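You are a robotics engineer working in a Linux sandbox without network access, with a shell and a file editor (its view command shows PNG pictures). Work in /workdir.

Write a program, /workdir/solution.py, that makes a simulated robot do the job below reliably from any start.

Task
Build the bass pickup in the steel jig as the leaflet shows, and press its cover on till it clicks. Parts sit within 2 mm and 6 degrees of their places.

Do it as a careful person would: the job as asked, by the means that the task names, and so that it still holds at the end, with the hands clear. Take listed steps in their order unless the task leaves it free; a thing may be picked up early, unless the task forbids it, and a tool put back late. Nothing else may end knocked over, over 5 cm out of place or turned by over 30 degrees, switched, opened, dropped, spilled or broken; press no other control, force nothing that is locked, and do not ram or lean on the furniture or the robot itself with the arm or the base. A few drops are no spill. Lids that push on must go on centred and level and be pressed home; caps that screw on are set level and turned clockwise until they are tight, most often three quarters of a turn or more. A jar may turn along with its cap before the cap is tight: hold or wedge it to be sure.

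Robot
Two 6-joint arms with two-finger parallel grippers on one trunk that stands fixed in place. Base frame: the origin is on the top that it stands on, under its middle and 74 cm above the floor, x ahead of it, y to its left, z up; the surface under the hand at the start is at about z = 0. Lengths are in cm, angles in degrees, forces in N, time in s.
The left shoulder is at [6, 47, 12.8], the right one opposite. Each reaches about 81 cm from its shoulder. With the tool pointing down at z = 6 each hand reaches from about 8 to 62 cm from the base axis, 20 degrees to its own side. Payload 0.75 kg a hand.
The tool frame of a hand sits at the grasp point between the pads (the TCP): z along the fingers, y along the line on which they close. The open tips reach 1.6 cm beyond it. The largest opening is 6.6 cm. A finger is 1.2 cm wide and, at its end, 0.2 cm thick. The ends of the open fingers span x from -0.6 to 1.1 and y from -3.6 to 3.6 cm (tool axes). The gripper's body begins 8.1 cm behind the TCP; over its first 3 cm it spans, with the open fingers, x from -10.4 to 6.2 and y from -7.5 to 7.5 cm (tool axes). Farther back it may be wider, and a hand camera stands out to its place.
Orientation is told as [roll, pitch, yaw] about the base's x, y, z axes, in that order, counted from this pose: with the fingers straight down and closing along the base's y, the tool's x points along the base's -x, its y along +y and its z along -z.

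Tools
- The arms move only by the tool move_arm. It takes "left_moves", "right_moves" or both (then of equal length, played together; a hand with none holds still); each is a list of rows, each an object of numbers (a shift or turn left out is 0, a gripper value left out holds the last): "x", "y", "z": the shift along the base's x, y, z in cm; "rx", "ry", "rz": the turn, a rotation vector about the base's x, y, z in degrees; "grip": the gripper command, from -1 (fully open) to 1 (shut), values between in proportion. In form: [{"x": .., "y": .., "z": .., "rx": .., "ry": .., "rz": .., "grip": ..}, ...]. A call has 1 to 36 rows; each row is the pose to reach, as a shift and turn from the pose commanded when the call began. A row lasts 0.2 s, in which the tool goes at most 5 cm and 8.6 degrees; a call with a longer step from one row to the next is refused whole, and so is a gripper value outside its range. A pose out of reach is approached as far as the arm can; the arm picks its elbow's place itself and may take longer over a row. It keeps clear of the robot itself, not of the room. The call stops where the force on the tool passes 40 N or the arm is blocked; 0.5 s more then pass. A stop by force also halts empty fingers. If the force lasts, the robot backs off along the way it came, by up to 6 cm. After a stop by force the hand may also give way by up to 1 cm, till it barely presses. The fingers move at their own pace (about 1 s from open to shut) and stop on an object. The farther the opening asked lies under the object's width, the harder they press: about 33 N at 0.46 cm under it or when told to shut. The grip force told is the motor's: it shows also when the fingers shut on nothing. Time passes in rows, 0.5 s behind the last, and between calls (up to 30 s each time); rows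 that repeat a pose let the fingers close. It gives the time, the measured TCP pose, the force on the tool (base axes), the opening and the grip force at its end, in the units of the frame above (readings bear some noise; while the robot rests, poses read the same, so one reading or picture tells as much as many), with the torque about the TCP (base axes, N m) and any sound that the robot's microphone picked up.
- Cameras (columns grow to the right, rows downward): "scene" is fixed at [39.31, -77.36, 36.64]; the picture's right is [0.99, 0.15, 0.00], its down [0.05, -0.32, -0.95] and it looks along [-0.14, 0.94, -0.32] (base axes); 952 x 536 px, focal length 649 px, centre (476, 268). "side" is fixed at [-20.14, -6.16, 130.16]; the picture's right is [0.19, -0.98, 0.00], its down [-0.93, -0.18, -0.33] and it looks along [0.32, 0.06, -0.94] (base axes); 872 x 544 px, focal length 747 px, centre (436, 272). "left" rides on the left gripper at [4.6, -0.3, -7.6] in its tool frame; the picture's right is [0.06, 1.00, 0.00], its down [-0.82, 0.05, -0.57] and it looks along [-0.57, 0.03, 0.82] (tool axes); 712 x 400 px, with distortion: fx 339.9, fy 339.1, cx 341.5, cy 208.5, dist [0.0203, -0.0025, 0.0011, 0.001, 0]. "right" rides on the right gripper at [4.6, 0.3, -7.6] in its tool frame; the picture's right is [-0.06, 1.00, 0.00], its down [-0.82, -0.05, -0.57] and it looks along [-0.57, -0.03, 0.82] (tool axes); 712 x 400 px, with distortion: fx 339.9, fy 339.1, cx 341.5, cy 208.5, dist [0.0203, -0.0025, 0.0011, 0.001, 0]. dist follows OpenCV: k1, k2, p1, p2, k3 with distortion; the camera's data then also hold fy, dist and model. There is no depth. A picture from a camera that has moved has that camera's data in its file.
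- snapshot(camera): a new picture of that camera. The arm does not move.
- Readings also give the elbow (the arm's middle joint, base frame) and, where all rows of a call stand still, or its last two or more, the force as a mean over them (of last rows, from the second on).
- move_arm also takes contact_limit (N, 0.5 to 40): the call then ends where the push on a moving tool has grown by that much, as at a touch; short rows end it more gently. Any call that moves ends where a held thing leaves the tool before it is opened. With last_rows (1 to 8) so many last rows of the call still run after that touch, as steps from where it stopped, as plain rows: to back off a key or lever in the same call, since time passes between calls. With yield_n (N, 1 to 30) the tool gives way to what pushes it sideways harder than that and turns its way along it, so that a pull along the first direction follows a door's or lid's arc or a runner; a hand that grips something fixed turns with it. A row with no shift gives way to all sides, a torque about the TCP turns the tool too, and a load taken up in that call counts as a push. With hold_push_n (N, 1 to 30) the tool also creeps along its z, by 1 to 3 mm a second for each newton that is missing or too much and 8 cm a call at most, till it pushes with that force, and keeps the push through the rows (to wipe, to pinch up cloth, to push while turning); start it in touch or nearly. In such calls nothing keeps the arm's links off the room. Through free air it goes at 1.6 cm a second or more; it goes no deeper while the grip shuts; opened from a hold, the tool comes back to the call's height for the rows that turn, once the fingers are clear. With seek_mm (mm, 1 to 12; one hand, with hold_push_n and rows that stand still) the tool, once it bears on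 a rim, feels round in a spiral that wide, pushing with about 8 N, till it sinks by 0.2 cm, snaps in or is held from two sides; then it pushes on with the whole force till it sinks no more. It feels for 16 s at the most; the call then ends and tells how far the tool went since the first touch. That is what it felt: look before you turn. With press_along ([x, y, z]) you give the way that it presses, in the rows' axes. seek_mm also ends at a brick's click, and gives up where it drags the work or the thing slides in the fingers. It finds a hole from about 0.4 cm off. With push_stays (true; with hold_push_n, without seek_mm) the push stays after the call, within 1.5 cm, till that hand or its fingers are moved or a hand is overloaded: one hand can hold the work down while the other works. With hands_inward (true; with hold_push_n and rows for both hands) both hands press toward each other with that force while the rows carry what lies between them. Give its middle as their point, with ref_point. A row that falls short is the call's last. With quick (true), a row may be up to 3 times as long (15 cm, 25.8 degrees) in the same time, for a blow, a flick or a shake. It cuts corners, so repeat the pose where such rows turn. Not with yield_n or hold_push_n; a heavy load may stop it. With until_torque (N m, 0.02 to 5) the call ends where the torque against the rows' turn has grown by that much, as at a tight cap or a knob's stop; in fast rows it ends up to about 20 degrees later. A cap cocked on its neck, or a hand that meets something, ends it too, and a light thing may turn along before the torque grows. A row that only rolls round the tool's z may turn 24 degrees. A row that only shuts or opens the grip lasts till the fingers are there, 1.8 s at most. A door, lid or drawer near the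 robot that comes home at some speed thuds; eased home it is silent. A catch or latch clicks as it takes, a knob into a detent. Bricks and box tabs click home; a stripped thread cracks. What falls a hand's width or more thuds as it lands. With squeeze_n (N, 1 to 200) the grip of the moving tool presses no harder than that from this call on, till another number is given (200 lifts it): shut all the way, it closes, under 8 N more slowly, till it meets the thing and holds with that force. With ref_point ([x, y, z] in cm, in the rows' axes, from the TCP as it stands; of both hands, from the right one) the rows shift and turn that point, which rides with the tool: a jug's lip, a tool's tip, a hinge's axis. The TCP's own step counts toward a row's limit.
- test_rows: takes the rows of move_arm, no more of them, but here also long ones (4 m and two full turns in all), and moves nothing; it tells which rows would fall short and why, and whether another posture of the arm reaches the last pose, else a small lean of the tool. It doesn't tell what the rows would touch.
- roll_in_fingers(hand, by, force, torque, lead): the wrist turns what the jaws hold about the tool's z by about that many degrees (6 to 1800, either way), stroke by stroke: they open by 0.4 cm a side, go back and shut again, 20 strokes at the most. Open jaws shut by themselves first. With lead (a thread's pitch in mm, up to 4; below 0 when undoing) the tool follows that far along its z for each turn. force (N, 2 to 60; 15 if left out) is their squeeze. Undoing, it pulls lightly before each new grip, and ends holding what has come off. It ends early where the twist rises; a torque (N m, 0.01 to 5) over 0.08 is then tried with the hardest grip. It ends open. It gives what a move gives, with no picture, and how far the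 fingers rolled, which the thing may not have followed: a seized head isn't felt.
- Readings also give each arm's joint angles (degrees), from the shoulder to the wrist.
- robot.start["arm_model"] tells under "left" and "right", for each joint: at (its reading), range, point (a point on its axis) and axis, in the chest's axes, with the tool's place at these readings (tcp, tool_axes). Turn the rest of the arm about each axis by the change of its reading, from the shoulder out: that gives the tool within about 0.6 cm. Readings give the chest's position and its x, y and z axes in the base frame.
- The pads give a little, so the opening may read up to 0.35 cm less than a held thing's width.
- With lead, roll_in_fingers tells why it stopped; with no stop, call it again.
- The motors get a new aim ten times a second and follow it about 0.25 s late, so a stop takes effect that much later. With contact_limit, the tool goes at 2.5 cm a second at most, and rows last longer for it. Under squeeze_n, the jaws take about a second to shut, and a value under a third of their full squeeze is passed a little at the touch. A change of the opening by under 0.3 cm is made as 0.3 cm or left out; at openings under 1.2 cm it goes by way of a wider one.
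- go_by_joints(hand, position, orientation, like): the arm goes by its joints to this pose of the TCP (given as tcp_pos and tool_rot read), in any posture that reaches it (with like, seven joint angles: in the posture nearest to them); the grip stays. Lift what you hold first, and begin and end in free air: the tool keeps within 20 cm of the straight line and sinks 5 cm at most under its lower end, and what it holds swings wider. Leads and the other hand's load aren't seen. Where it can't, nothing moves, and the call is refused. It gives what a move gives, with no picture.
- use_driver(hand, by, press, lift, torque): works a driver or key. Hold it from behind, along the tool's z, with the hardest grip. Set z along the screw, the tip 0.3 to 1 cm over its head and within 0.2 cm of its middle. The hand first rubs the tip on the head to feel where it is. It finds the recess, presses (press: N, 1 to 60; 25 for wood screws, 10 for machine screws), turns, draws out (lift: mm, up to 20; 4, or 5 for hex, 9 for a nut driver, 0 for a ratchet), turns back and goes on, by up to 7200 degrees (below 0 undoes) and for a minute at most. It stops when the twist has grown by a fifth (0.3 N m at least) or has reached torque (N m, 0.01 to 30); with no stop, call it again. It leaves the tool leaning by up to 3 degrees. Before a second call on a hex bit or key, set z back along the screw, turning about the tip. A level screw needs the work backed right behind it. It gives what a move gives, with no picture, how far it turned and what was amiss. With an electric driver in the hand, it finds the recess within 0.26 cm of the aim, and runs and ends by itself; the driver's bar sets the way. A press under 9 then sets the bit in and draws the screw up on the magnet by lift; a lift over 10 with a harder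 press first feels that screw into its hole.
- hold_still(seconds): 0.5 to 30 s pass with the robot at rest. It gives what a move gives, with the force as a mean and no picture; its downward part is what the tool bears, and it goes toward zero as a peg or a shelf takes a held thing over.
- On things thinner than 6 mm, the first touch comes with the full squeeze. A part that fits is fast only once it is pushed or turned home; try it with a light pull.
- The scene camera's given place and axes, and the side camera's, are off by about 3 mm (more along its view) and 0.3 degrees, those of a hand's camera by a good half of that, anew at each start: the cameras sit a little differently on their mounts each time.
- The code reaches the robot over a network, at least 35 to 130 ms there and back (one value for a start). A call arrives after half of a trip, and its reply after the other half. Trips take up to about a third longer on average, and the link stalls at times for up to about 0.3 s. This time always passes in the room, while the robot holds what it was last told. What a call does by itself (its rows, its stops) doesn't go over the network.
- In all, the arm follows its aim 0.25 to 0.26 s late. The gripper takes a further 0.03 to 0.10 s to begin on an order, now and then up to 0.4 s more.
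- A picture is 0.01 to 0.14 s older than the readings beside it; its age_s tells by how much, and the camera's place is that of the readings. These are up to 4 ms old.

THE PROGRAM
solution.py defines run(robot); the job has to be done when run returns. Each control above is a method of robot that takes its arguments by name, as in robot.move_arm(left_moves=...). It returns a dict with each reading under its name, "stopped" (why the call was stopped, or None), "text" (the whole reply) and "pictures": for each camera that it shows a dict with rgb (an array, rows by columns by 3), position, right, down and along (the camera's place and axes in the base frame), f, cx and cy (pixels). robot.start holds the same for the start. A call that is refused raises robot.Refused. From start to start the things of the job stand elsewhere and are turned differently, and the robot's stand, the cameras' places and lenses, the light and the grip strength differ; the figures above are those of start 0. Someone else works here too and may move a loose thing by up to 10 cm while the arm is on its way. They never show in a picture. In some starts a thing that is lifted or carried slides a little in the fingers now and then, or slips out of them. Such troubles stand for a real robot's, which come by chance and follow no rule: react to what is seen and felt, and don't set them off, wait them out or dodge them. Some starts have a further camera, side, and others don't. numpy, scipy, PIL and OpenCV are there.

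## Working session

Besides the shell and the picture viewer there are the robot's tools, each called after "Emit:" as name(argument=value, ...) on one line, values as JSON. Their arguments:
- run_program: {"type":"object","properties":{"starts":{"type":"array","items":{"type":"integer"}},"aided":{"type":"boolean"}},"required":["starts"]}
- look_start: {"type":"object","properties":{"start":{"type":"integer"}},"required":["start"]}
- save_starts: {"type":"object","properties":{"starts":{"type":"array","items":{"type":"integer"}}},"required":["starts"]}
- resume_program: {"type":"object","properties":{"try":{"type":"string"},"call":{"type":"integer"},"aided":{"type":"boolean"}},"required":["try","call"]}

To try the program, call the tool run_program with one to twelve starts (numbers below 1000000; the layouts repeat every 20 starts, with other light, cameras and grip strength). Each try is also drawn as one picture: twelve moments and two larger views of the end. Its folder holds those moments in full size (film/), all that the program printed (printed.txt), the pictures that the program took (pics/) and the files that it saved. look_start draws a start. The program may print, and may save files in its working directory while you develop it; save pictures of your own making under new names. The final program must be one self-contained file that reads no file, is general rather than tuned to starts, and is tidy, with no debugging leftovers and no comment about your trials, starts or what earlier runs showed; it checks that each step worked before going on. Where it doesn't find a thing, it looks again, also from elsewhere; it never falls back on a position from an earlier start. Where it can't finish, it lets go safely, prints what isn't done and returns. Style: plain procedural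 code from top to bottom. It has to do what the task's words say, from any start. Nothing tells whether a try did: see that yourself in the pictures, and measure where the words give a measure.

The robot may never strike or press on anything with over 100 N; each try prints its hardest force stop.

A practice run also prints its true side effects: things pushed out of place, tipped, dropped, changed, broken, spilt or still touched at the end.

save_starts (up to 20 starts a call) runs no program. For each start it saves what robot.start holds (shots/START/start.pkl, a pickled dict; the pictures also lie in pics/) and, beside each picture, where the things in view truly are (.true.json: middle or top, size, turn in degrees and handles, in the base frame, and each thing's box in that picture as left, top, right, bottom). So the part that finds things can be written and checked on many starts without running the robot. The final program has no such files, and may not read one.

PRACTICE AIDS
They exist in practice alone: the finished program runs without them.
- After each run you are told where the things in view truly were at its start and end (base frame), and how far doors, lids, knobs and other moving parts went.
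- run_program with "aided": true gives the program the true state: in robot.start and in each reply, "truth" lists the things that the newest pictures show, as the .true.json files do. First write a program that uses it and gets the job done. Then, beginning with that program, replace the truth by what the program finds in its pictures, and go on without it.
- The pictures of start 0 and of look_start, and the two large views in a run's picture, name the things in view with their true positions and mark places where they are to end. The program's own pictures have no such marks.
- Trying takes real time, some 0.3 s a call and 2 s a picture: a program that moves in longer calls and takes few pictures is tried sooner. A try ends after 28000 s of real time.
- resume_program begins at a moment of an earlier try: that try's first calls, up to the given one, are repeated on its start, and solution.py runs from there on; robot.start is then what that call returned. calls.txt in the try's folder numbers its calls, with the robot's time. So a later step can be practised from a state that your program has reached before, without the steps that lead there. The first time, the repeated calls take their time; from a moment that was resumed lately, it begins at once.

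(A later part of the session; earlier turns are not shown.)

Emit:
run_program(starts=[3,6,8,10,13,14])

```text
start 3: the program ran to its end; ended at 39 s after 30 calls; force stops 0; side effects: none; picture: runs/020_start3/film.png
truly, at the start (base frame, cm): base plate middle [32.5, 32.3, 1.7], turned 58.0 degrees; ferrite bar middle [12.2, 23.5, 2.0], turned -90.0 degrees; wound coil middle [20.2, 23.5, 1.6], turned -90.0 degrees; ferrite bar middle [16.8, 23.5, 2.0], turned -90.0 degrees; wound coil middle [25.0, 23.5, 1.6], turned -90.0 degrees; pole piece middle [25.9, -10.9, 1.8], turned 54.0 degrees; pole piece middle [3.4, -21.8, 0.9], turned -176.0 degrees; pole piece middle [8.8, -18.9, 0.9], turned -172.0 degrees; pole piece middle [2.3, -28.8, 0.9], turned 8.0 degrees; pole piece middle [22.3, -24.7, 1.8], turned -62.0 degrees; pole piece middle [27.9, -7.2, 0.5], turned -1.0 degrees; pole piece middle [11.6, -9.5, 1.8], turned 22.0 degrees; pole piece middle [27.2, -25.1, 1.8], turned -106.0 degrees; pickup cover middle [33.6, -25.6, 1.8], turned 89.0 degrees; leaflet middle [47.5, 3.0, 13.3], turned -90.0 degrees; pole board middle [23.2, -16.6, 0.7], turned -91.0 degrees
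truly, at the end (base frame, cm): base plate middle [32.5, 32.3, 1.7], turned 58.0 degrees; ferrite bar middle [12.2, 23.5, 2.0], turned -90.0 degrees; wound coil middle [20.2, 23.5, 1.6], turned -90.0 degrees; ferrite bar middle [16.8, 23.5, 2.0], turned -90.0 degrees; wound coil middle [25.0, 23.5, 1.6], turned -90.0 degrees; pole piece middle [25.9, -10.9, 1.8], turned 54.0 degrees; pole piece middle [3.4, -21.8, 0.9], turned -176.0 degrees; pole piece middle [8.8, -18.9, 0.9], turned -172.0 degrees; pole piece middle [2.3, -28.8, 0.9], turned 8.0 degrees; pole piece middle [22.3, -24.7, 1.8], turned -62.0 degrees; pole piece middle [27.9, -7.2, 0.5], turned -1.0 degrees; pole piece middle [11.6, -9.5, 1.8], turned 22.0 degrees; pole piece middle [27.2, -25.1, 1.8], turned -106.0 degrees; pickup cover middle [33.6, -25.6, 1.8], turned 89.0 degrees; coil board middle [22.0, 23.5, 0.8], turned -90.0 degrees; pole board middle [23.2, -16.6, 0.7], turned -91.0 degrees
06:55:20 32.246460914611816

start 6: the program ran to its end; ended at 39 s after 30 calls; force stops 0; side effects: none; picture: runs/020_start6/film.png
truly, at the start (base frame, cm): base plate middle [29.8, 26.3, 1.6], turned -157.0 degrees; ferrite bar middle [7.7, 16.7, 2.0], turned -89.0 degrees; wound coil middle [14.2, 26.4, 1.4], turned -111.0 degrees; ferrite bar middle [12.3, 16.7, 2.0], turned -89.0 degrees; wound coil middle [25.6, 15.7, 1.6], turned -153.0 degrees; pole piece middle [23.5, -14.2, 1.8], turned -178.0 degrees; pole piece middle [1.2, -30.5, 0.9], turned -130.0 degrees; pole piece middle [4.1, -34.4, 0.9], turned -47.0 degrees; pole piece middle [10.3, -34.0, 0.9], turned 85.0 degrees; pole piece middle [18.5, -14.3, 1.8], turned -152.0 degrees; pole piece middle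 [21.5, -29.7, 1.8], turned -86.0 degrees; pole piece middle [28.6, -17.0, 1.8], turned -84.0 degrees; pole piece middle [18.5, -31.2, 0.5], turned -175.0 degrees; pickup cover middle [23.2, -21.6, 2.1], turned -89.0 degrees; leaflet middle [42.5, -2.0, 13.3], turned -90.0 degrees; steel pickup jig middle [15.0, -2.0, 1.0], turned -90.0 degrees
truly, at the end (base frame, cm): base plate middle [29.8, 26.3, 1.6], turned -157.0 degrees; ferrite bar middle [7.7, 16.7, 2.0], turned -89.0 degrees; wound coil middle [14.2, 26.4, 1.4], turned -111.0 degrees; ferrite bar middle [12.3, 16.7, 2.0], turned -89.0 degrees; wound coil middle [25.6, 15.7, 1.6], turned -153.0 degrees; pole piece middle [23.5, -14.2, 1.8], turned -178.0 degrees; pole piece middle [1.2, -30.5, 0.9], turned -130.0 degrees; pole piece middle [4.1, -34.4, 0.9], turned -47.0 degrees; pole piece middle [10.3, -34.0, 0.9], turned 85.0 degrees; pole piece middle [18.5, -14.3, 1.8], turned -152.0 degrees; pole piece middle [21.5, -29.7, 1.8], turned -86.0 degrees; pole piece middle [28.6, -17.0, 1.8], turned -84.0 degrees; pole piece middle [18.5, -31.2, 0.5], turned -175.0 degrees; pickup cover middle [23.2, -21.6, 2.1], turned -89.0 degrees; pole board middle [17.2, -21.7, 0.7], turned -89.0 degrees; coil board middle [17.5, 16.9, 0.8], turned -89.0 degrees
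06:54:37 35.93048667907715

start 8: the program ran to its end; ended at 41 s after 30 calls; force stops 0; side effects: none; picture: runs/020_start8/film.png
truly, at the start (base frame, cm): base plate middle [43.0, 34.4, 1.8], turned -179.0 degrees; ferrite bar middle [22.2, 28.5, 2.0], turned -90.0 degrees; wound coil middle [21.9, 20.1, 1.6], turned -167.0 degrees; ferrite bar middle [26.8, 28.5, 2.0], turned -90.0 degrees; wound coil middle [42.8, 23.2, 1.6], turned -54.0 degrees; pole piece middle [36.3, -4.9, 1.8], turned 150.0 degrees; pole piece middle [18.9, -20.9, 0.9], turned -87.0 degrees; pole piece middle [24.5, -22.9, 0.9], turned 93.0 degrees; pole piece middle [21.8, -15.6, 1.8], turned 83.0 degrees; pole piece middle [42.2, -5.3, 1.8], turned 145.0 degrees; pole piece middle [45.5, -8.2, 0.5], turned -95.0 degrees; pole piece middle [32.1, -12.0, 1.8], turned -70.0 degrees; pole piece middle [42.6, -15.9, 1.8], turned -145.0 degrees; pickup cover middle [38.0, -12.5, 2.1], turned -90.0 degrees; pole board middle [32.0, -12.5, 0.7], turned -90.0 degrees; coil board middle [32.0, 28.5, 0.8], turned -90.0 degrees
truly, at the end (base frame, cm): base plate middle [43.0, 34.4, 1.8], turned -179.0 degrees; ferrite bar middle [22.2, 28.5, 2.0], turned -90.0 degrees; wound coil middle [21.9, 20.1, 1.6], turned -167.0 degrees; ferrite bar middle [26.8, 28.5, 2.0], turned -90.0 degrees; wound coil middle [42.8, 23.2, 1.6], turned -54.0 degrees; pole piece middle [36.3, -4.9, 1.8], turned 150.0 degrees; pole piece middle [18.9, -20.9, 0.9], turned -87.0 degrees; pole piece middle [24.5, -22.9, 0.9], turned 93.0 degrees; pole piece middle [21.8, -15.6, 1.8], turned 83.0 degrees; pole piece middle [42.2, -5.3, 1.8], turned 145.0 degrees; pole piece middle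 [45.5, -8.2, 0.5], turned -95.0 degrees; pole piece middle [32.1, -12.0, 1.8], turned -70.0 degrees; pole piece middle [42.6, -15.9, 1.8], turned -145.0 degrees; pickup cover middle [38.0, -12.5, 2.1], turned -90.0 degrees; coil board middle [32.0, 28.5, 0.8], turned -90.0 degrees; pole board middle [32.0, -12.5, 0.7], turned -90.0 degrees
06:54:35 36.35777997970581

start 10: the program ran to its end; ended at 40 s after 30 calls; force stops 0; side effects: none; picture: runs/020_start10/film.png
truly, at the start (base frame, cm): base plate middle [47.7, 26.9, 1.8], turned -91.0 degrees; ferrite bar middle [27.6, 27.3, 2.0], turned -91.0 degrees; wound coil middle [26.9, 37.4, 1.3], turned 63.0 degrees; ferrite bar middle [32.2, 27.2, 2.0], turned -91.0 degrees; wound coil middle [37.6, 22.1, 1.6], turned 74.0 degrees; pole piece middle [25.2, -2.7, 0.5], turned 6.0 degrees; pole piece middle [18.4, -25.2, 0.9], turned 6.0 degrees; pole piece middle [25.5, -26.6, 0.9], turned -155.0 degrees; pole piece middle [21.9, -23.1, 0.9], turned -47.0 degrees; pole piece middle [35.5, -21.1, 0.5], turned 0.0 degrees; pole piece middle [37.5, -17.1, 1.8], turned -67.0 degrees; pole piece middle [49.5, -15.6, 1.8], turned -11.0 degrees; pole piece middle [41.5, -17.0, 1.8], turned 40.0 degrees; pickup cover middle [42.0, -7.0, 2.1], turned -141.0 degrees; pole board middle [37.8, -10.9, 0.7], turned -84.0 degrees; steel pickup jig middle [35.0, 8.0, 1.0], turned -90.0 degrees
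truly, at the end (base frame, cm): base plate middle [47.7, 26.9, 1.8], turned -91.0 degrees; ferrite bar middle [27.6, 27.3, 2.0], turned -91.0 degrees; wound coil middle [26.9, 37.4, 1.3], turned 63.0 degrees; ferrite bar middle [32.2, 27.2, 2.0], turned -91.0 degrees; wound coil middle [37.6, 22.1, 1.6], turned 74.0 degrees; pole piece middle [25.2, -2.7, 0.5], turned 6.0 degrees; pole piece middle [18.4, -25.2, 0.9], turned 6.0 degrees; pole piece middle [25.5, -26.6, 0.9], turned -155.0 degrees; pole piece middle [21.9, -23.1, 0.9], turned -47.0 degrees; pole piece middle [35.5, -21.1, 0.5], turned 0.0 degrees; pole piece middle [37.5, -17.1, 1.8], turned -67.0 degrees; pole piece middle [49.5, -15.6, 1.8], turned -11.0 degrees; pole piece middle [41.5, -17.0, 1.8], turned 40.0 degrees; pickup cover middle [42.0, -7.0, 2.1], turned -141.0 degrees; coil board middle [37.4, 27.2, 0.8], turned -91.0 degrees; pole board middle [37.8, -10.9, 0.7], turned -84.0 degrees
06:54:31 34.639291524887085

start 13: the program ran to its end; ended at 42 s after 30 calls; force stops 0; side effects: none; picture: runs/020_start13/film.png
truly, at the start (base frame, cm): base plate middle [26.6, 28.1, 1.8], turned -88.0 degrees; ferrite bar middle [8.0, 27.3, 2.0], turned -88.0 degrees; wound coil middle [28.9, 36.9, 1.5], turned -157.0 degrees; ferrite bar middle [12.6, 27.5, 2.0], turned -88.0 degrees; wound coil middle [20.8, 27.8, 1.6], turned -88.0 degrees; pole piece middle [15.8, -21.9, 0.9], turned 131.0 degrees; pole piece middle [0.8, -20.3, 0.9], turned 49.0 degrees; pole piece middle [2.3, -16.7, 0.9], turned -101.0 degrees; pole piece middle [10.3, -25.1, 0.9], turned 7.0 degrees; pole piece middle [16.7, -14.4, 1.8], turned -115.0 degrees; pole piece middle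 [17.1, -17.8, 1.8], turned -83.0 degrees; pole piece middle [24.3, -20.0, 1.8], turned 42.0 degrees; pole piece middle [15.0, -4.2, 1.8], turned 118.0 degrees; pickup cover middle [24.7, -12.3, 2.1], turned -176.0 degrees; leaflet middle [42.8, 11.1, 13.3], turned -91.0 degrees; pole board middle [17.0, -12.5, 0.7], turned -90.0 degrees
truly, at the end (base frame, cm): base plate middle [26.6, 28.1, 1.8], turned -88.0 degrees; ferrite bar middle [8.0, 27.3, 2.0], turned -88.0 degrees; wound coil middle [28.9, 36.9, 1.5], turned -157.0 degrees; ferrite bar middle [12.6, 27.5, 2.0], turned -88.0 degrees; wound coil middle [20.8, 27.8, 1.6], turned -88.0 degrees; pole piece middle [15.8, -21.9, 0.9], turned 131.0 degrees; pole piece middle [0.8, -20.3, 0.9], turned 49.0 degrees; pole piece middle [2.3, -16.7, 0.9], turned -101.0 degrees; pole piece middle [10.3, -25.1, 0.9], turned 7.0 degrees; pole piece middle [16.7, -14.4, 1.8], turned -115.0 degrees; pole piece middle [17.1, -17.8, 1.8], turned -83.0 degrees; pole piece middle [24.3, -20.0, 1.8], turned 42.0 degrees; pole piece middle [15.0, -4.2, 1.8], turned 118.0 degrees; pickup cover middle [24.7, -12.3, 2.1], turned -176.0 degrees; coil board middle [17.8, 27.7, 0.8], turned -88.0 degrees; pole board middle [17.0, -12.5, 0.7], turned -90.0 degrees
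06:55:22 34.65696406364441

start 14: the program ran to its end; ended at 41 s after 30 calls; force stops 0; side effects: none; picture: runs/020_start14/film.png
truly, at the start (base frame, cm): base plate middle [43.1, 34.3, 1.8], turned -78.0 degrees; ferrite bar middle [22.2, 33.5, 2.0], turned -90.0 degrees; wound coil middle [30.2, 33.5, 1.6], turned -90.0 degrees; ferrite bar middle [26.8, 33.5, 2.0], turned -90.0 degrees; wound coil middle [31.0, 43.0, 1.3], turned -167.0 degrees; pole piece middle [28.6, -11.0, 1.8], turned -98.0 degrees; pole piece middle [14.1, -10.8, 0.9], turned 102.0 degrees; pole piece middle [19.8, -19.0, 0.9], turned 77.0 degrees; pole piece middle [24.4, -9.6, 1.8], turned -117.0 degrees; pole piece middle [28.1, -15.2, 1.8], turned 33.0 degrees; pole piece middle [18.4, 1.8, 0.9], turned -89.0 degrees; pole piece middle [37.3, 0.9, 1.8], turned -110.0 degrees; pole piece middle [33.5, -1.2, 1.8], turned -4.0 degrees; pickup cover middle [35.0, -12.6, 2.1], turned -68.0 degrees; pole board middle [32.0, -7.5, 0.7], turned -90.0 degrees; steel pickup jig middle [30.0, 13.0, 1.0], turned -90.0 degrees
truly, at the end (base frame, cm): base plate middle [43.1, 34.3, 1.8], turned -78.0 degrees; ferrite bar middle [22.2, 33.5, 2.0], turned -90.0 degrees; wound coil middle [30.2, 33.5, 1.6], turned -90.0 degrees; ferrite bar middle [26.8, 33.5, 2.0], turned -90.0 degrees; wound coil middle [31.0, 43.0, 1.3], turned -167.0 degrees; pole piece middle [28.6, -11.0, 1.8], turned -98.0 degrees; pole piece middle [14.1, -10.8, 0.9], turned 102.0 degrees; pole piece middle [19.8, -19.0, 0.9], turned 77.0 degrees; pole piece middle [24.4, -9.6, 1.8], turned -117.0 degrees; pole piece middle [28.1, -15.2, 1.8], turned 33.0 degrees; pole piece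 middle [18.4, 1.8, 0.9], turned -89.0 degrees; pole piece middle [37.3, 0.9, 1.8], turned -110.0 degrees; pole piece middle [33.5, -1.2, 1.8], turned -4.0 degrees; pickup cover middle [35.0, -12.6, 2.1], turned -68.0 degrees; coil board middle [32.0, 33.5, 0.8], turned -90.0 degrees; steel pickup jig middle [30.0, 13.0, 1.0], turned -90.0 degrees
06:54:43 37.15030121803284
```

```bash
cd /workdir; ls; cat build.py; cat solution.py
```

```text
__pycache__
build.py
dbg.py
dev.py
kin.py
kin0.py
models.py
mont.py
mot.py
parts
pics
plot.py
prog.py
runs
shots
solution.py
start0
t1.py
t2.py
t3.py
t4.py
t5.py
t6.py
tmp
vis.py
import glob
open('/workdir/prog.py','w').write(''.join(open(f).read() for f in sorted(glob.glob('/workdir/parts/p*.py'))).rstrip()+'\n')
import sys,time,pickle;sys.path.insert(0,'/workdir')
from prog import *
def run(robot):
    t=time.time();wake(robot);out=[]
    def T(x,y,z,p): return shift(x,y,z)@turn(1,p)@TOOL_DOWN
    def go(h,t): follow(h,[joints_for(h,t)],learn=0)
    for h in SIDE: go(h,T(20,38*SIDE[h],22,20))
    for h,ys in (('left',(38,24,10)),('right',(-31,-19,-7))):
        for x,p,yy in ((14,30,ys),(30,25,ys[::-1])):
            for y in yy:
                go(h,T(x,y,20,p));out.append((h,robot.snapshot(camera=h)['pictures'][h],read_opening(h)))
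        go(h,T(20,38*SIDE[h],22,20))
    pickle.dump((robot.start,out),open('o.pkl','wb'));print(time.strftime('%H:%M:%S'),time.time()-t)
```

```bash
cd /workdir; cat parts/p1_geometry.py parts/p2_motion.py
```

```text
"""Builds the bass pickup in its jig: base plate, two bars, two coils, eight poles, cover.

Lengths are in cm. A pose is a 4 x 4 matrix. A part's frame sits in the middle of its
underside, with x along its length and z up.
"""
import cv2
import numpy as np
from scipy.spatial.transform import Rotation

SIDE = {"left": 1, "right": -1}
TOOL_DOWN = np.diag([-1.0, 1.0, -1.0, 1.0])
UPPER_ARM, FOREARM, HAND, ELBOW_SET = 30.594, 30.0, 20.0, 11.31

state = {}
arms = {}


class Trouble(Exception):
    """A step did not go as planned."""


# ---------------------------------------------------------------- poses

def turn(axis, degrees):
    """Poses turned about axis 0, 1 or 2."""
    angle = np.radians(degrees)
    pose = np.tile(np.eye(4), np.shape(angle) + (1, 1))
    i, j = (axis + 1) % 3, (axis + 2) % 3
    pose[..., i, i] = pose[..., j, j] = np.cos(angle)
    pose[..., j, i] = np.sin(angle)
    pose[..., i, j] = -np.sin(angle)
    return pose


def shift(x=0.0, y=0.0, z=0.0):
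    offset = np.stack(np.broadcast_arrays(x, y, z), -1)
    pose = np.tile(np.eye(4), offset.shape[:-1] + (1, 1))
    pose[..., :3, 3] = offset
    return pose


def invert(pose):
    return np.linalg.inv(pose)


def apply(pose, points):
    return np.asarray(points) @ np.swapaxes(pose[..., :3, :3], -1, -2) + pose[..., None, :3, 3]


def from_twist(twist):
    """The pose for a shift and a rotation vector (radians)."""
    pose = shift(*twist[:3])
    pose[:3, :3] = cv2.Rodrigues(np.array(twist[3:], float))[0]
    return pose


def to_twist(pose):
    return np.concatenate([pose[..., :3, 3], Rotation.from_matrix(pose[..., :3, :3]).as_rotvec()], -1)


def heading(pose):
    return np.degrees(np.arctan2(pose[1, 0], pose[0, 0]))


def tilt(pose):
    return np.degrees(np.arccos(np.clip(pose[..., 2, 2], -1, 1)))


def unit(vector):
    return vector / (np.linalg.norm(vector, axis=-1, keepdims=True) + 1e-12)


def grid(*axes):
    return [a.ravel() for a in np.meshgrid(*axes, indexing="ij")]


# ---------------------------------------------------------------- arm model

def shoulder(hand):
    return shift(6, 47 * SIDE[hand], 12.8)


def forward(hand, q):
    """The tool pose that six joint angles give on an ideal arm."""
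    q, sign = np.moveaxis(q, -1, 0), -SIDE[hand]
    return (shoulder(hand) @ turn(2, sign * q[0]) @ turn(1, q[1] + ELBOW_SET) @ shift(z=UPPER_ARM)
            @ turn(1, q[2] - ELBOW_SET) @ shift(z=FOREARM) @ turn(2, sign * q[3]) @ turn(1, q[4])
            @ turn(2, sign * q[5]) @ shift(z=HAND))


def backward(hand, tool):
    """The joint angles of an ideal arm for a tool pose."""
    x, y, z = np.moveaxis(tool[..., :3, 3] - HAND * tool[..., :3, 2] - shoulder(hand)[:3, 3], -1, 0)
    bend = np.arccos(np.clip((x * x + y * y + z * z - UPPER_ARM ** 2 - FOREARM ** 2)
                             / (2 * UPPER_ARM * FOREARM), -1, 1))
    lean = np.arctan2(np.hypot(x, y), z) - np.arctan2(FOREARM * np.sin(bend), UPPER_ARM + FOREARM * np.cos(bend))
    waist, lean, bend = np.degrees([np.arctan2(y, x), lean, bend])
    wrist = turn(1, -lean - bend) @ turn(2, -waist) @ tool
    roll, spin = np.degrees([np.arctan2(wrist[..., 1, 2], wrist[..., 0, 2]),
                             np.arctan2(wrist[..., 2, 1], -wrist[..., 2, 0])])
    sign = -SIDE[hand]
    return np.stack([sign * waist, lean - ELBOW_SET, bend + ELBOW_SET, sign * roll, tilt(wrist), sign * spin], -1)


def weight_load(q):
    """How hard the arm's own weight loads the shoulder and the elbow (about 1 at work)."""
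    elbow = np.sin(np.radians(q[..., 1] + q[..., 2]))
    return np.stack([0.92 * np.sin(np.radians(q[..., 1] + ELBOW_SET)) + 0.6 * elbow, elbow], -1)


# What is unknown about each arm, with its likely size: six joint offsets and the bending of
# two joints (degrees), then the twists of the arm's foot and of its camera.
ARM_DOUBT = np.array([2, 1, 1, 3, 2, 4, 0.5, 0.5,
                      0.15, 0.15, 0.15, 0.002, 0.002, 0.002,
                      0.2, 0.2, 0.35, 0.004, 0.004, 0.004])


def joint_error(q, errors):
    error = errors[:6] + np.zeros_like(q)
    error[..., 1:3] += errors[6:8] * (weight_load(q) - 1)
    return error


def foot_error(hand, errors):
    return shoulder(hand) @ from_twist(errors[8:14]) @ invert(shoulder(hand))


def tool_pose(hand, q, errors=None):
    """Where the tool truly is when the joints read q."""
    errors = arms[hand]["errors"] if errors is None else errors
    return foot_error(hand, errors) @ forward(hand, q + joint_error(q, errors))


def joints_for(hand, tool):
    """What the joints read when the tool truly is at this pose."""
    errors = arms[hand]["errors"]
    q = backward(hand, invert(foot_error(hand, errors)) @ tool)
    return q - joint_error(q - errors[:6], errors)


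def camera_mount(hand, errors=None):
    errors = arms[hand]["errors"] if errors is None else errors
    return arms[hand]["mount"] @ from_twist(errors[14:])


def camera_pose(view):
    return tool_pose(view["hand"], view["q"]) @ camera_mount(view["hand"])


def jig_pose(place=None):
    x, y, yaw = state["jig"] if place is None else place
    return shift(x, y) @ turn(2, yaw)


def calibration_misfit(values):
    """How badly a guess of the jig's place and of both arms' errors explains all sightings."""
    misfit = []
    for hand, errors in zip(SIDE, values[3:].reshape(2, -1)):
        arm = arms[hand]
        to_camera = invert(camera_mount(hand, errors))
        misfit.append(errors / ARM_DOUBT)
        for seen, weight in arm["finger sightings"]:
            misfit.append(weight @ to_twist(invert(seen) @ to_camera))
        if arm["jig sightings"]:
            q, seen, weight = (np.array(column) for column in zip(*arm["jig sightings"]))
            expected = to_camera @ invert(tool_pose(hand, q, errors)) @ jig_pose(values[:3])
            miss = (weight @ to_twist(invert(seen) @ expected)[..., None])[..., 0]
            misfit.append((miss / (1 + (miss ** 2).sum(1, keepdims=True) / 40) ** 0.25).ravel())
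    return np.concatenate(misfit)


def calibrate(rounds=2):
    """Updates the jig's place and the errors of both arms."""
    values = np.concatenate([state["jig"]] + [arms[hand]["errors"] for hand in SIDE])
    scale = np.concatenate([[3, 3, 10], ARM_DOUBT, ARM_DOUBT])
    for _ in range(rounds):
        misfit = calibration_misfit(values)
        slope = np.array([calibration_misfit(values + step) - misfit for step in np.diag(scale * 1e-4)]) / 1e-4
        values = values - scale * np.linalg.solve(slope @ slope.T + 0.01 * np.eye(len(values)), slope @ misfit)
    state["jig"] = values[:3]
    for hand, errors in zip(SIDE, values[3:].reshape(2, -1)):
        arms[hand]["errors"] = errors


# ---------------------------------------------------------------- motion

WIDEST = 6.6
JOINT_LOW = np.array([-65, -90, 24, -150, 12, -172])
JOINT_HIGH = np.array([76.4, 66, 170, 150, 123, 172])


def read_pose(hand):
    reply = state["reply"]
    pose = shift(*reply[hand + "_tcp_pos"])
    pose[:3, :3] = Rotation.from_euler("xyz", reply[hand + "_tool_rot"], degrees=True).as_matrix()
    return pose @ TOOL_DOWN


def read_joints(hand):
    return backward(hand, read_pose(hand))


def read_opening(hand):
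    return state["reply"][hand + "_gripper_width"]


def tool_now(hand):
    return tool_pose(hand, read_joints(hand))


def slack(q):
    """The command lead that just bears the arm's weight, and the further lead that friction takes up."""
    load = weight_load(q)[0]
    return np.array([0, -0.95 * load, -0.4, 0, 0, 0]), np.array([0.03, 0.45 + 0.5 * abs(load), 0.12, 0, 0, 0])


def as_row(start, pose):
    step = np.concatenate([pose[:3, 3] - start[:3, 3], np.degrees(to_twist(pose @ invert(start))[3:])])
    return dict(zip(("x", "y", "z", "rx", "ry", "rz"), map(float, step)))


def set_command(hand, q):
    """Sends the arm to q outright, after which the pose that it is commanded to is known."""
    pose = forward(hand, q)
    angles = Rotation.from_matrix((pose @ TOOL_DOWN)[:3, :3]).as_euler("xyz", degrees=True)
    state["reply"] = state["robot"].go_by_joints(hand=hand, position=pose[:3, 3].tolist(), orientation=angles.tolist())
    arms[hand].update(command=q, lead=np.zeros(6), way=np.zeros(6))


def back_off(hand):
    """Lifts the hand a little after a call that left its commanded pose unknown."""
    state["reply"] = state["robot"].move_arm(**{hand + "_moves": [{"z": z} for z in (1.0, 2.5, 4.0, 4.0)]})
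    q = np.clip(read_joints(hand), JOINT_LOW, JOINT_HIGH - 1)
    set_command(hand, q + slack(q)[0])


def send(hand, commands, opening=None, **options):
    """Plays joint commands as rows of tool poses."""
    arm, poses = arms[hand], []
    start, last = forward(hand, arm["command"]), arm["command"]
    for command in commands:
        path = forward(hand, np.linspace(last, command, 13))
        step = np.linalg.norm(to_twist(invert(path[:-1]) @ path[1:]).reshape(-1, 2, 3), axis=2)
        count = int(12 * (step / [4.5, 0.125]).max()) + 1
        poses += list(forward(hand, np.linspace(last, command, count + 1)[1:]))
        last = command
    while poses:
        rows = []
        for pose in poses[:36]:
            row = as_row(start, pose)
            if np.linalg.norm([row["rx"], row["ry"], row["rz"]]) > 80:
                break
            rows.append(row if opening is None else dict(row, grip=float(1 - 2 * min(opening, WIDEST) / WIDEST)))
        reply = state["reply"] = state["robot"].move_arm(**{hand + "_moves": rows}, **options)
        start, poses = poses[len(rows) - 1], poses[len(rows):]
        if reply["stopped"] or "out of reach" in reply["text"] or \
                np.linalg.norm(read_pose(hand)[:3, 3] - start[:3, 3]) > 4:
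            back_off(hand)
            raise Trouble("the %s arm was stopped: %s" % (hand, reply["stopped"] or "it fell short"))
    arm["command"] = last


def follow(hand, path, opening=None, learn=0.5):
    """Moves through joint readings, leading each joint by its sag and friction.

    The move ends with a small shake of the shoulder's command, which lets the joints come to
    rest close to their aim. What they still miss is added to the lead.
    """
    arm, last, commands = arms[hand], read_joints(hand), []
    for q in path:
        arm["way"] = np.where(abs(q - last) > 0.02, np.sign(q - last), arm["way"] * [1, 0, 1, 1, 1, 1])
        sag, friction = slack(q)
        way = arm["way"][1]
        lead = sag + arm["lead"] + arm["way"] * friction + [0, arm["shoulder lead"][way], 0, 0, 0, 0]
        if way and not commands:
            commands.append(last + lead)
        commands.append(q + lead)
        last = q
    rest, shake = commands[-1].copy(), np.array([0, 0.4, 0, 0, 0, 0])
    rest[1] = last[1] + sag[1]
    commands = commands + commands[-1:] if way else commands[:-1]
    send(hand, commands + [rest - shake, rest + shake, rest], opening)
    miss = learn * np.clip(last - read_joints(hand), -0.5, 0.5)
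    arm["lead"] = np.clip(arm["lead"] + miss * [1, 0, 1, 1, 1, 1], -0.8, 0.8)
    if way:
        arm["shoulder lead"][way] = np.clip(arm["shoulder lead"][way] + miss[1], -1, 1)


def reachable(q):
    return np.all((q > JOINT_LOW - 4) & (q < JOINT_HIGH + [0.4, 2, 4, 4, 2, 2]), -1)


def glide(hand, goal, opening=None, pace=1.5):
    """Moves the tool along a straight line and slows down toward its end."""
    start = tool_now(hand)
    twist = to_twist(invert(start) @ goal)
    count = int(max(np.linalg.norm(twist[:3]) / pace, np.linalg.norm(twist[3:]) / 0.08)) + 2
    shares = 1 - (1 - np.arange(1, count + 1) / count) ** 1.6
    path = joints_for(hand, np.array([start @ from_twist(twist * share) for share in shares]))
    if not reachable(path[-1]):
        raise Trouble("the %s arm cannot reach there" % hand)
    follow(hand, np.clip(path, JOINT_LOW - 4, JOINT_HIGH + [0.4, 2, 4, 4, 2, 2]), opening)


def settle(hand, goal, point, across=0.04, upright=0.07, tries=7):
    """Creeps until a point that rides with the tool is where the goal pose puts it.

    Small errors are left to the light joints, since the shoulder sticks. Returns the miss.
    """
    point = np.append(point, 1)
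    weight = np.array([1, 1, 0.6, 2, 2, 4])

    def gap(tools, tool):
        return np.concatenate([((tools - tool) @ point)[..., :3], to_twist(tools @ invert(tool))[..., 3:]], -1)

    for attempt in range(tries + 1):
        q = read_joints(hand)
        tool = tool_pose(hand, q)
        miss = gap(goal, tool)
        ease = 1 + 0.1 * attempt
        if attempt == tries or (np.hypot(*miss[:2]) + 3 * max(abs(miss[5]) - 0.004, 0) < across * ease
                                and abs(miss[2]) < upright * ease and np.hypot(*miss[3:5]) < 0.025):
            return miss
        slope = (gap(tool_pose(hand, q + 0.01 * np.eye(6)), tool) / 0.01 * weight).T
        step = np.linalg.solve(slope, miss * weight)
        if abs(step[1]) < 0.3:
            step = np.insert(np.linalg.lstsq(np.delete(slope, 1, 1), miss * weight, rcond=None)[0], 1, 0)
            step *= 0.6 if np.linalg.norm(miss[:3]) < 0.12 else 0.8
        step = np.clip(step, -3, 3)
        sag = slack(q)
        kept = arms[hand]["command"] - q - sag[0] - arms[hand]["way"] * sag[1]
        arms[hand]["lead"] = np.clip(kept * [1, 0, 1, 1, 1, 1], -0.8, 0.8)
        follow(hand, [np.minimum(q + step, JOINT_HIGH + [0.4, 2, 4, 4, 2, 2])], learn=0.5 if step[1] else 0)


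def set_opening(hand, opening, rows=4, **options):
    send(hand, [arms[hand]["command"]] * rows, opening, **options)


def wake(robot):
    state.update(robot=robot, reply=robot.start)
    for hand in SIDE:
        arms[hand] = {"errors": np.zeros(len(ARM_DOUBT)), "shoulder lead": {-1: -0.2, 0: 0.0, 1: -0.1},
                      "mount": invert(read_pose(hand)) @ picture_pose(robot.start["pictures"][hand]),
                      "finger sightings": [], "jig sightings": []}
    for hand in SIDE:
        q = read_joints(hand)
        set_command(hand, q + slack(q)[0])
```

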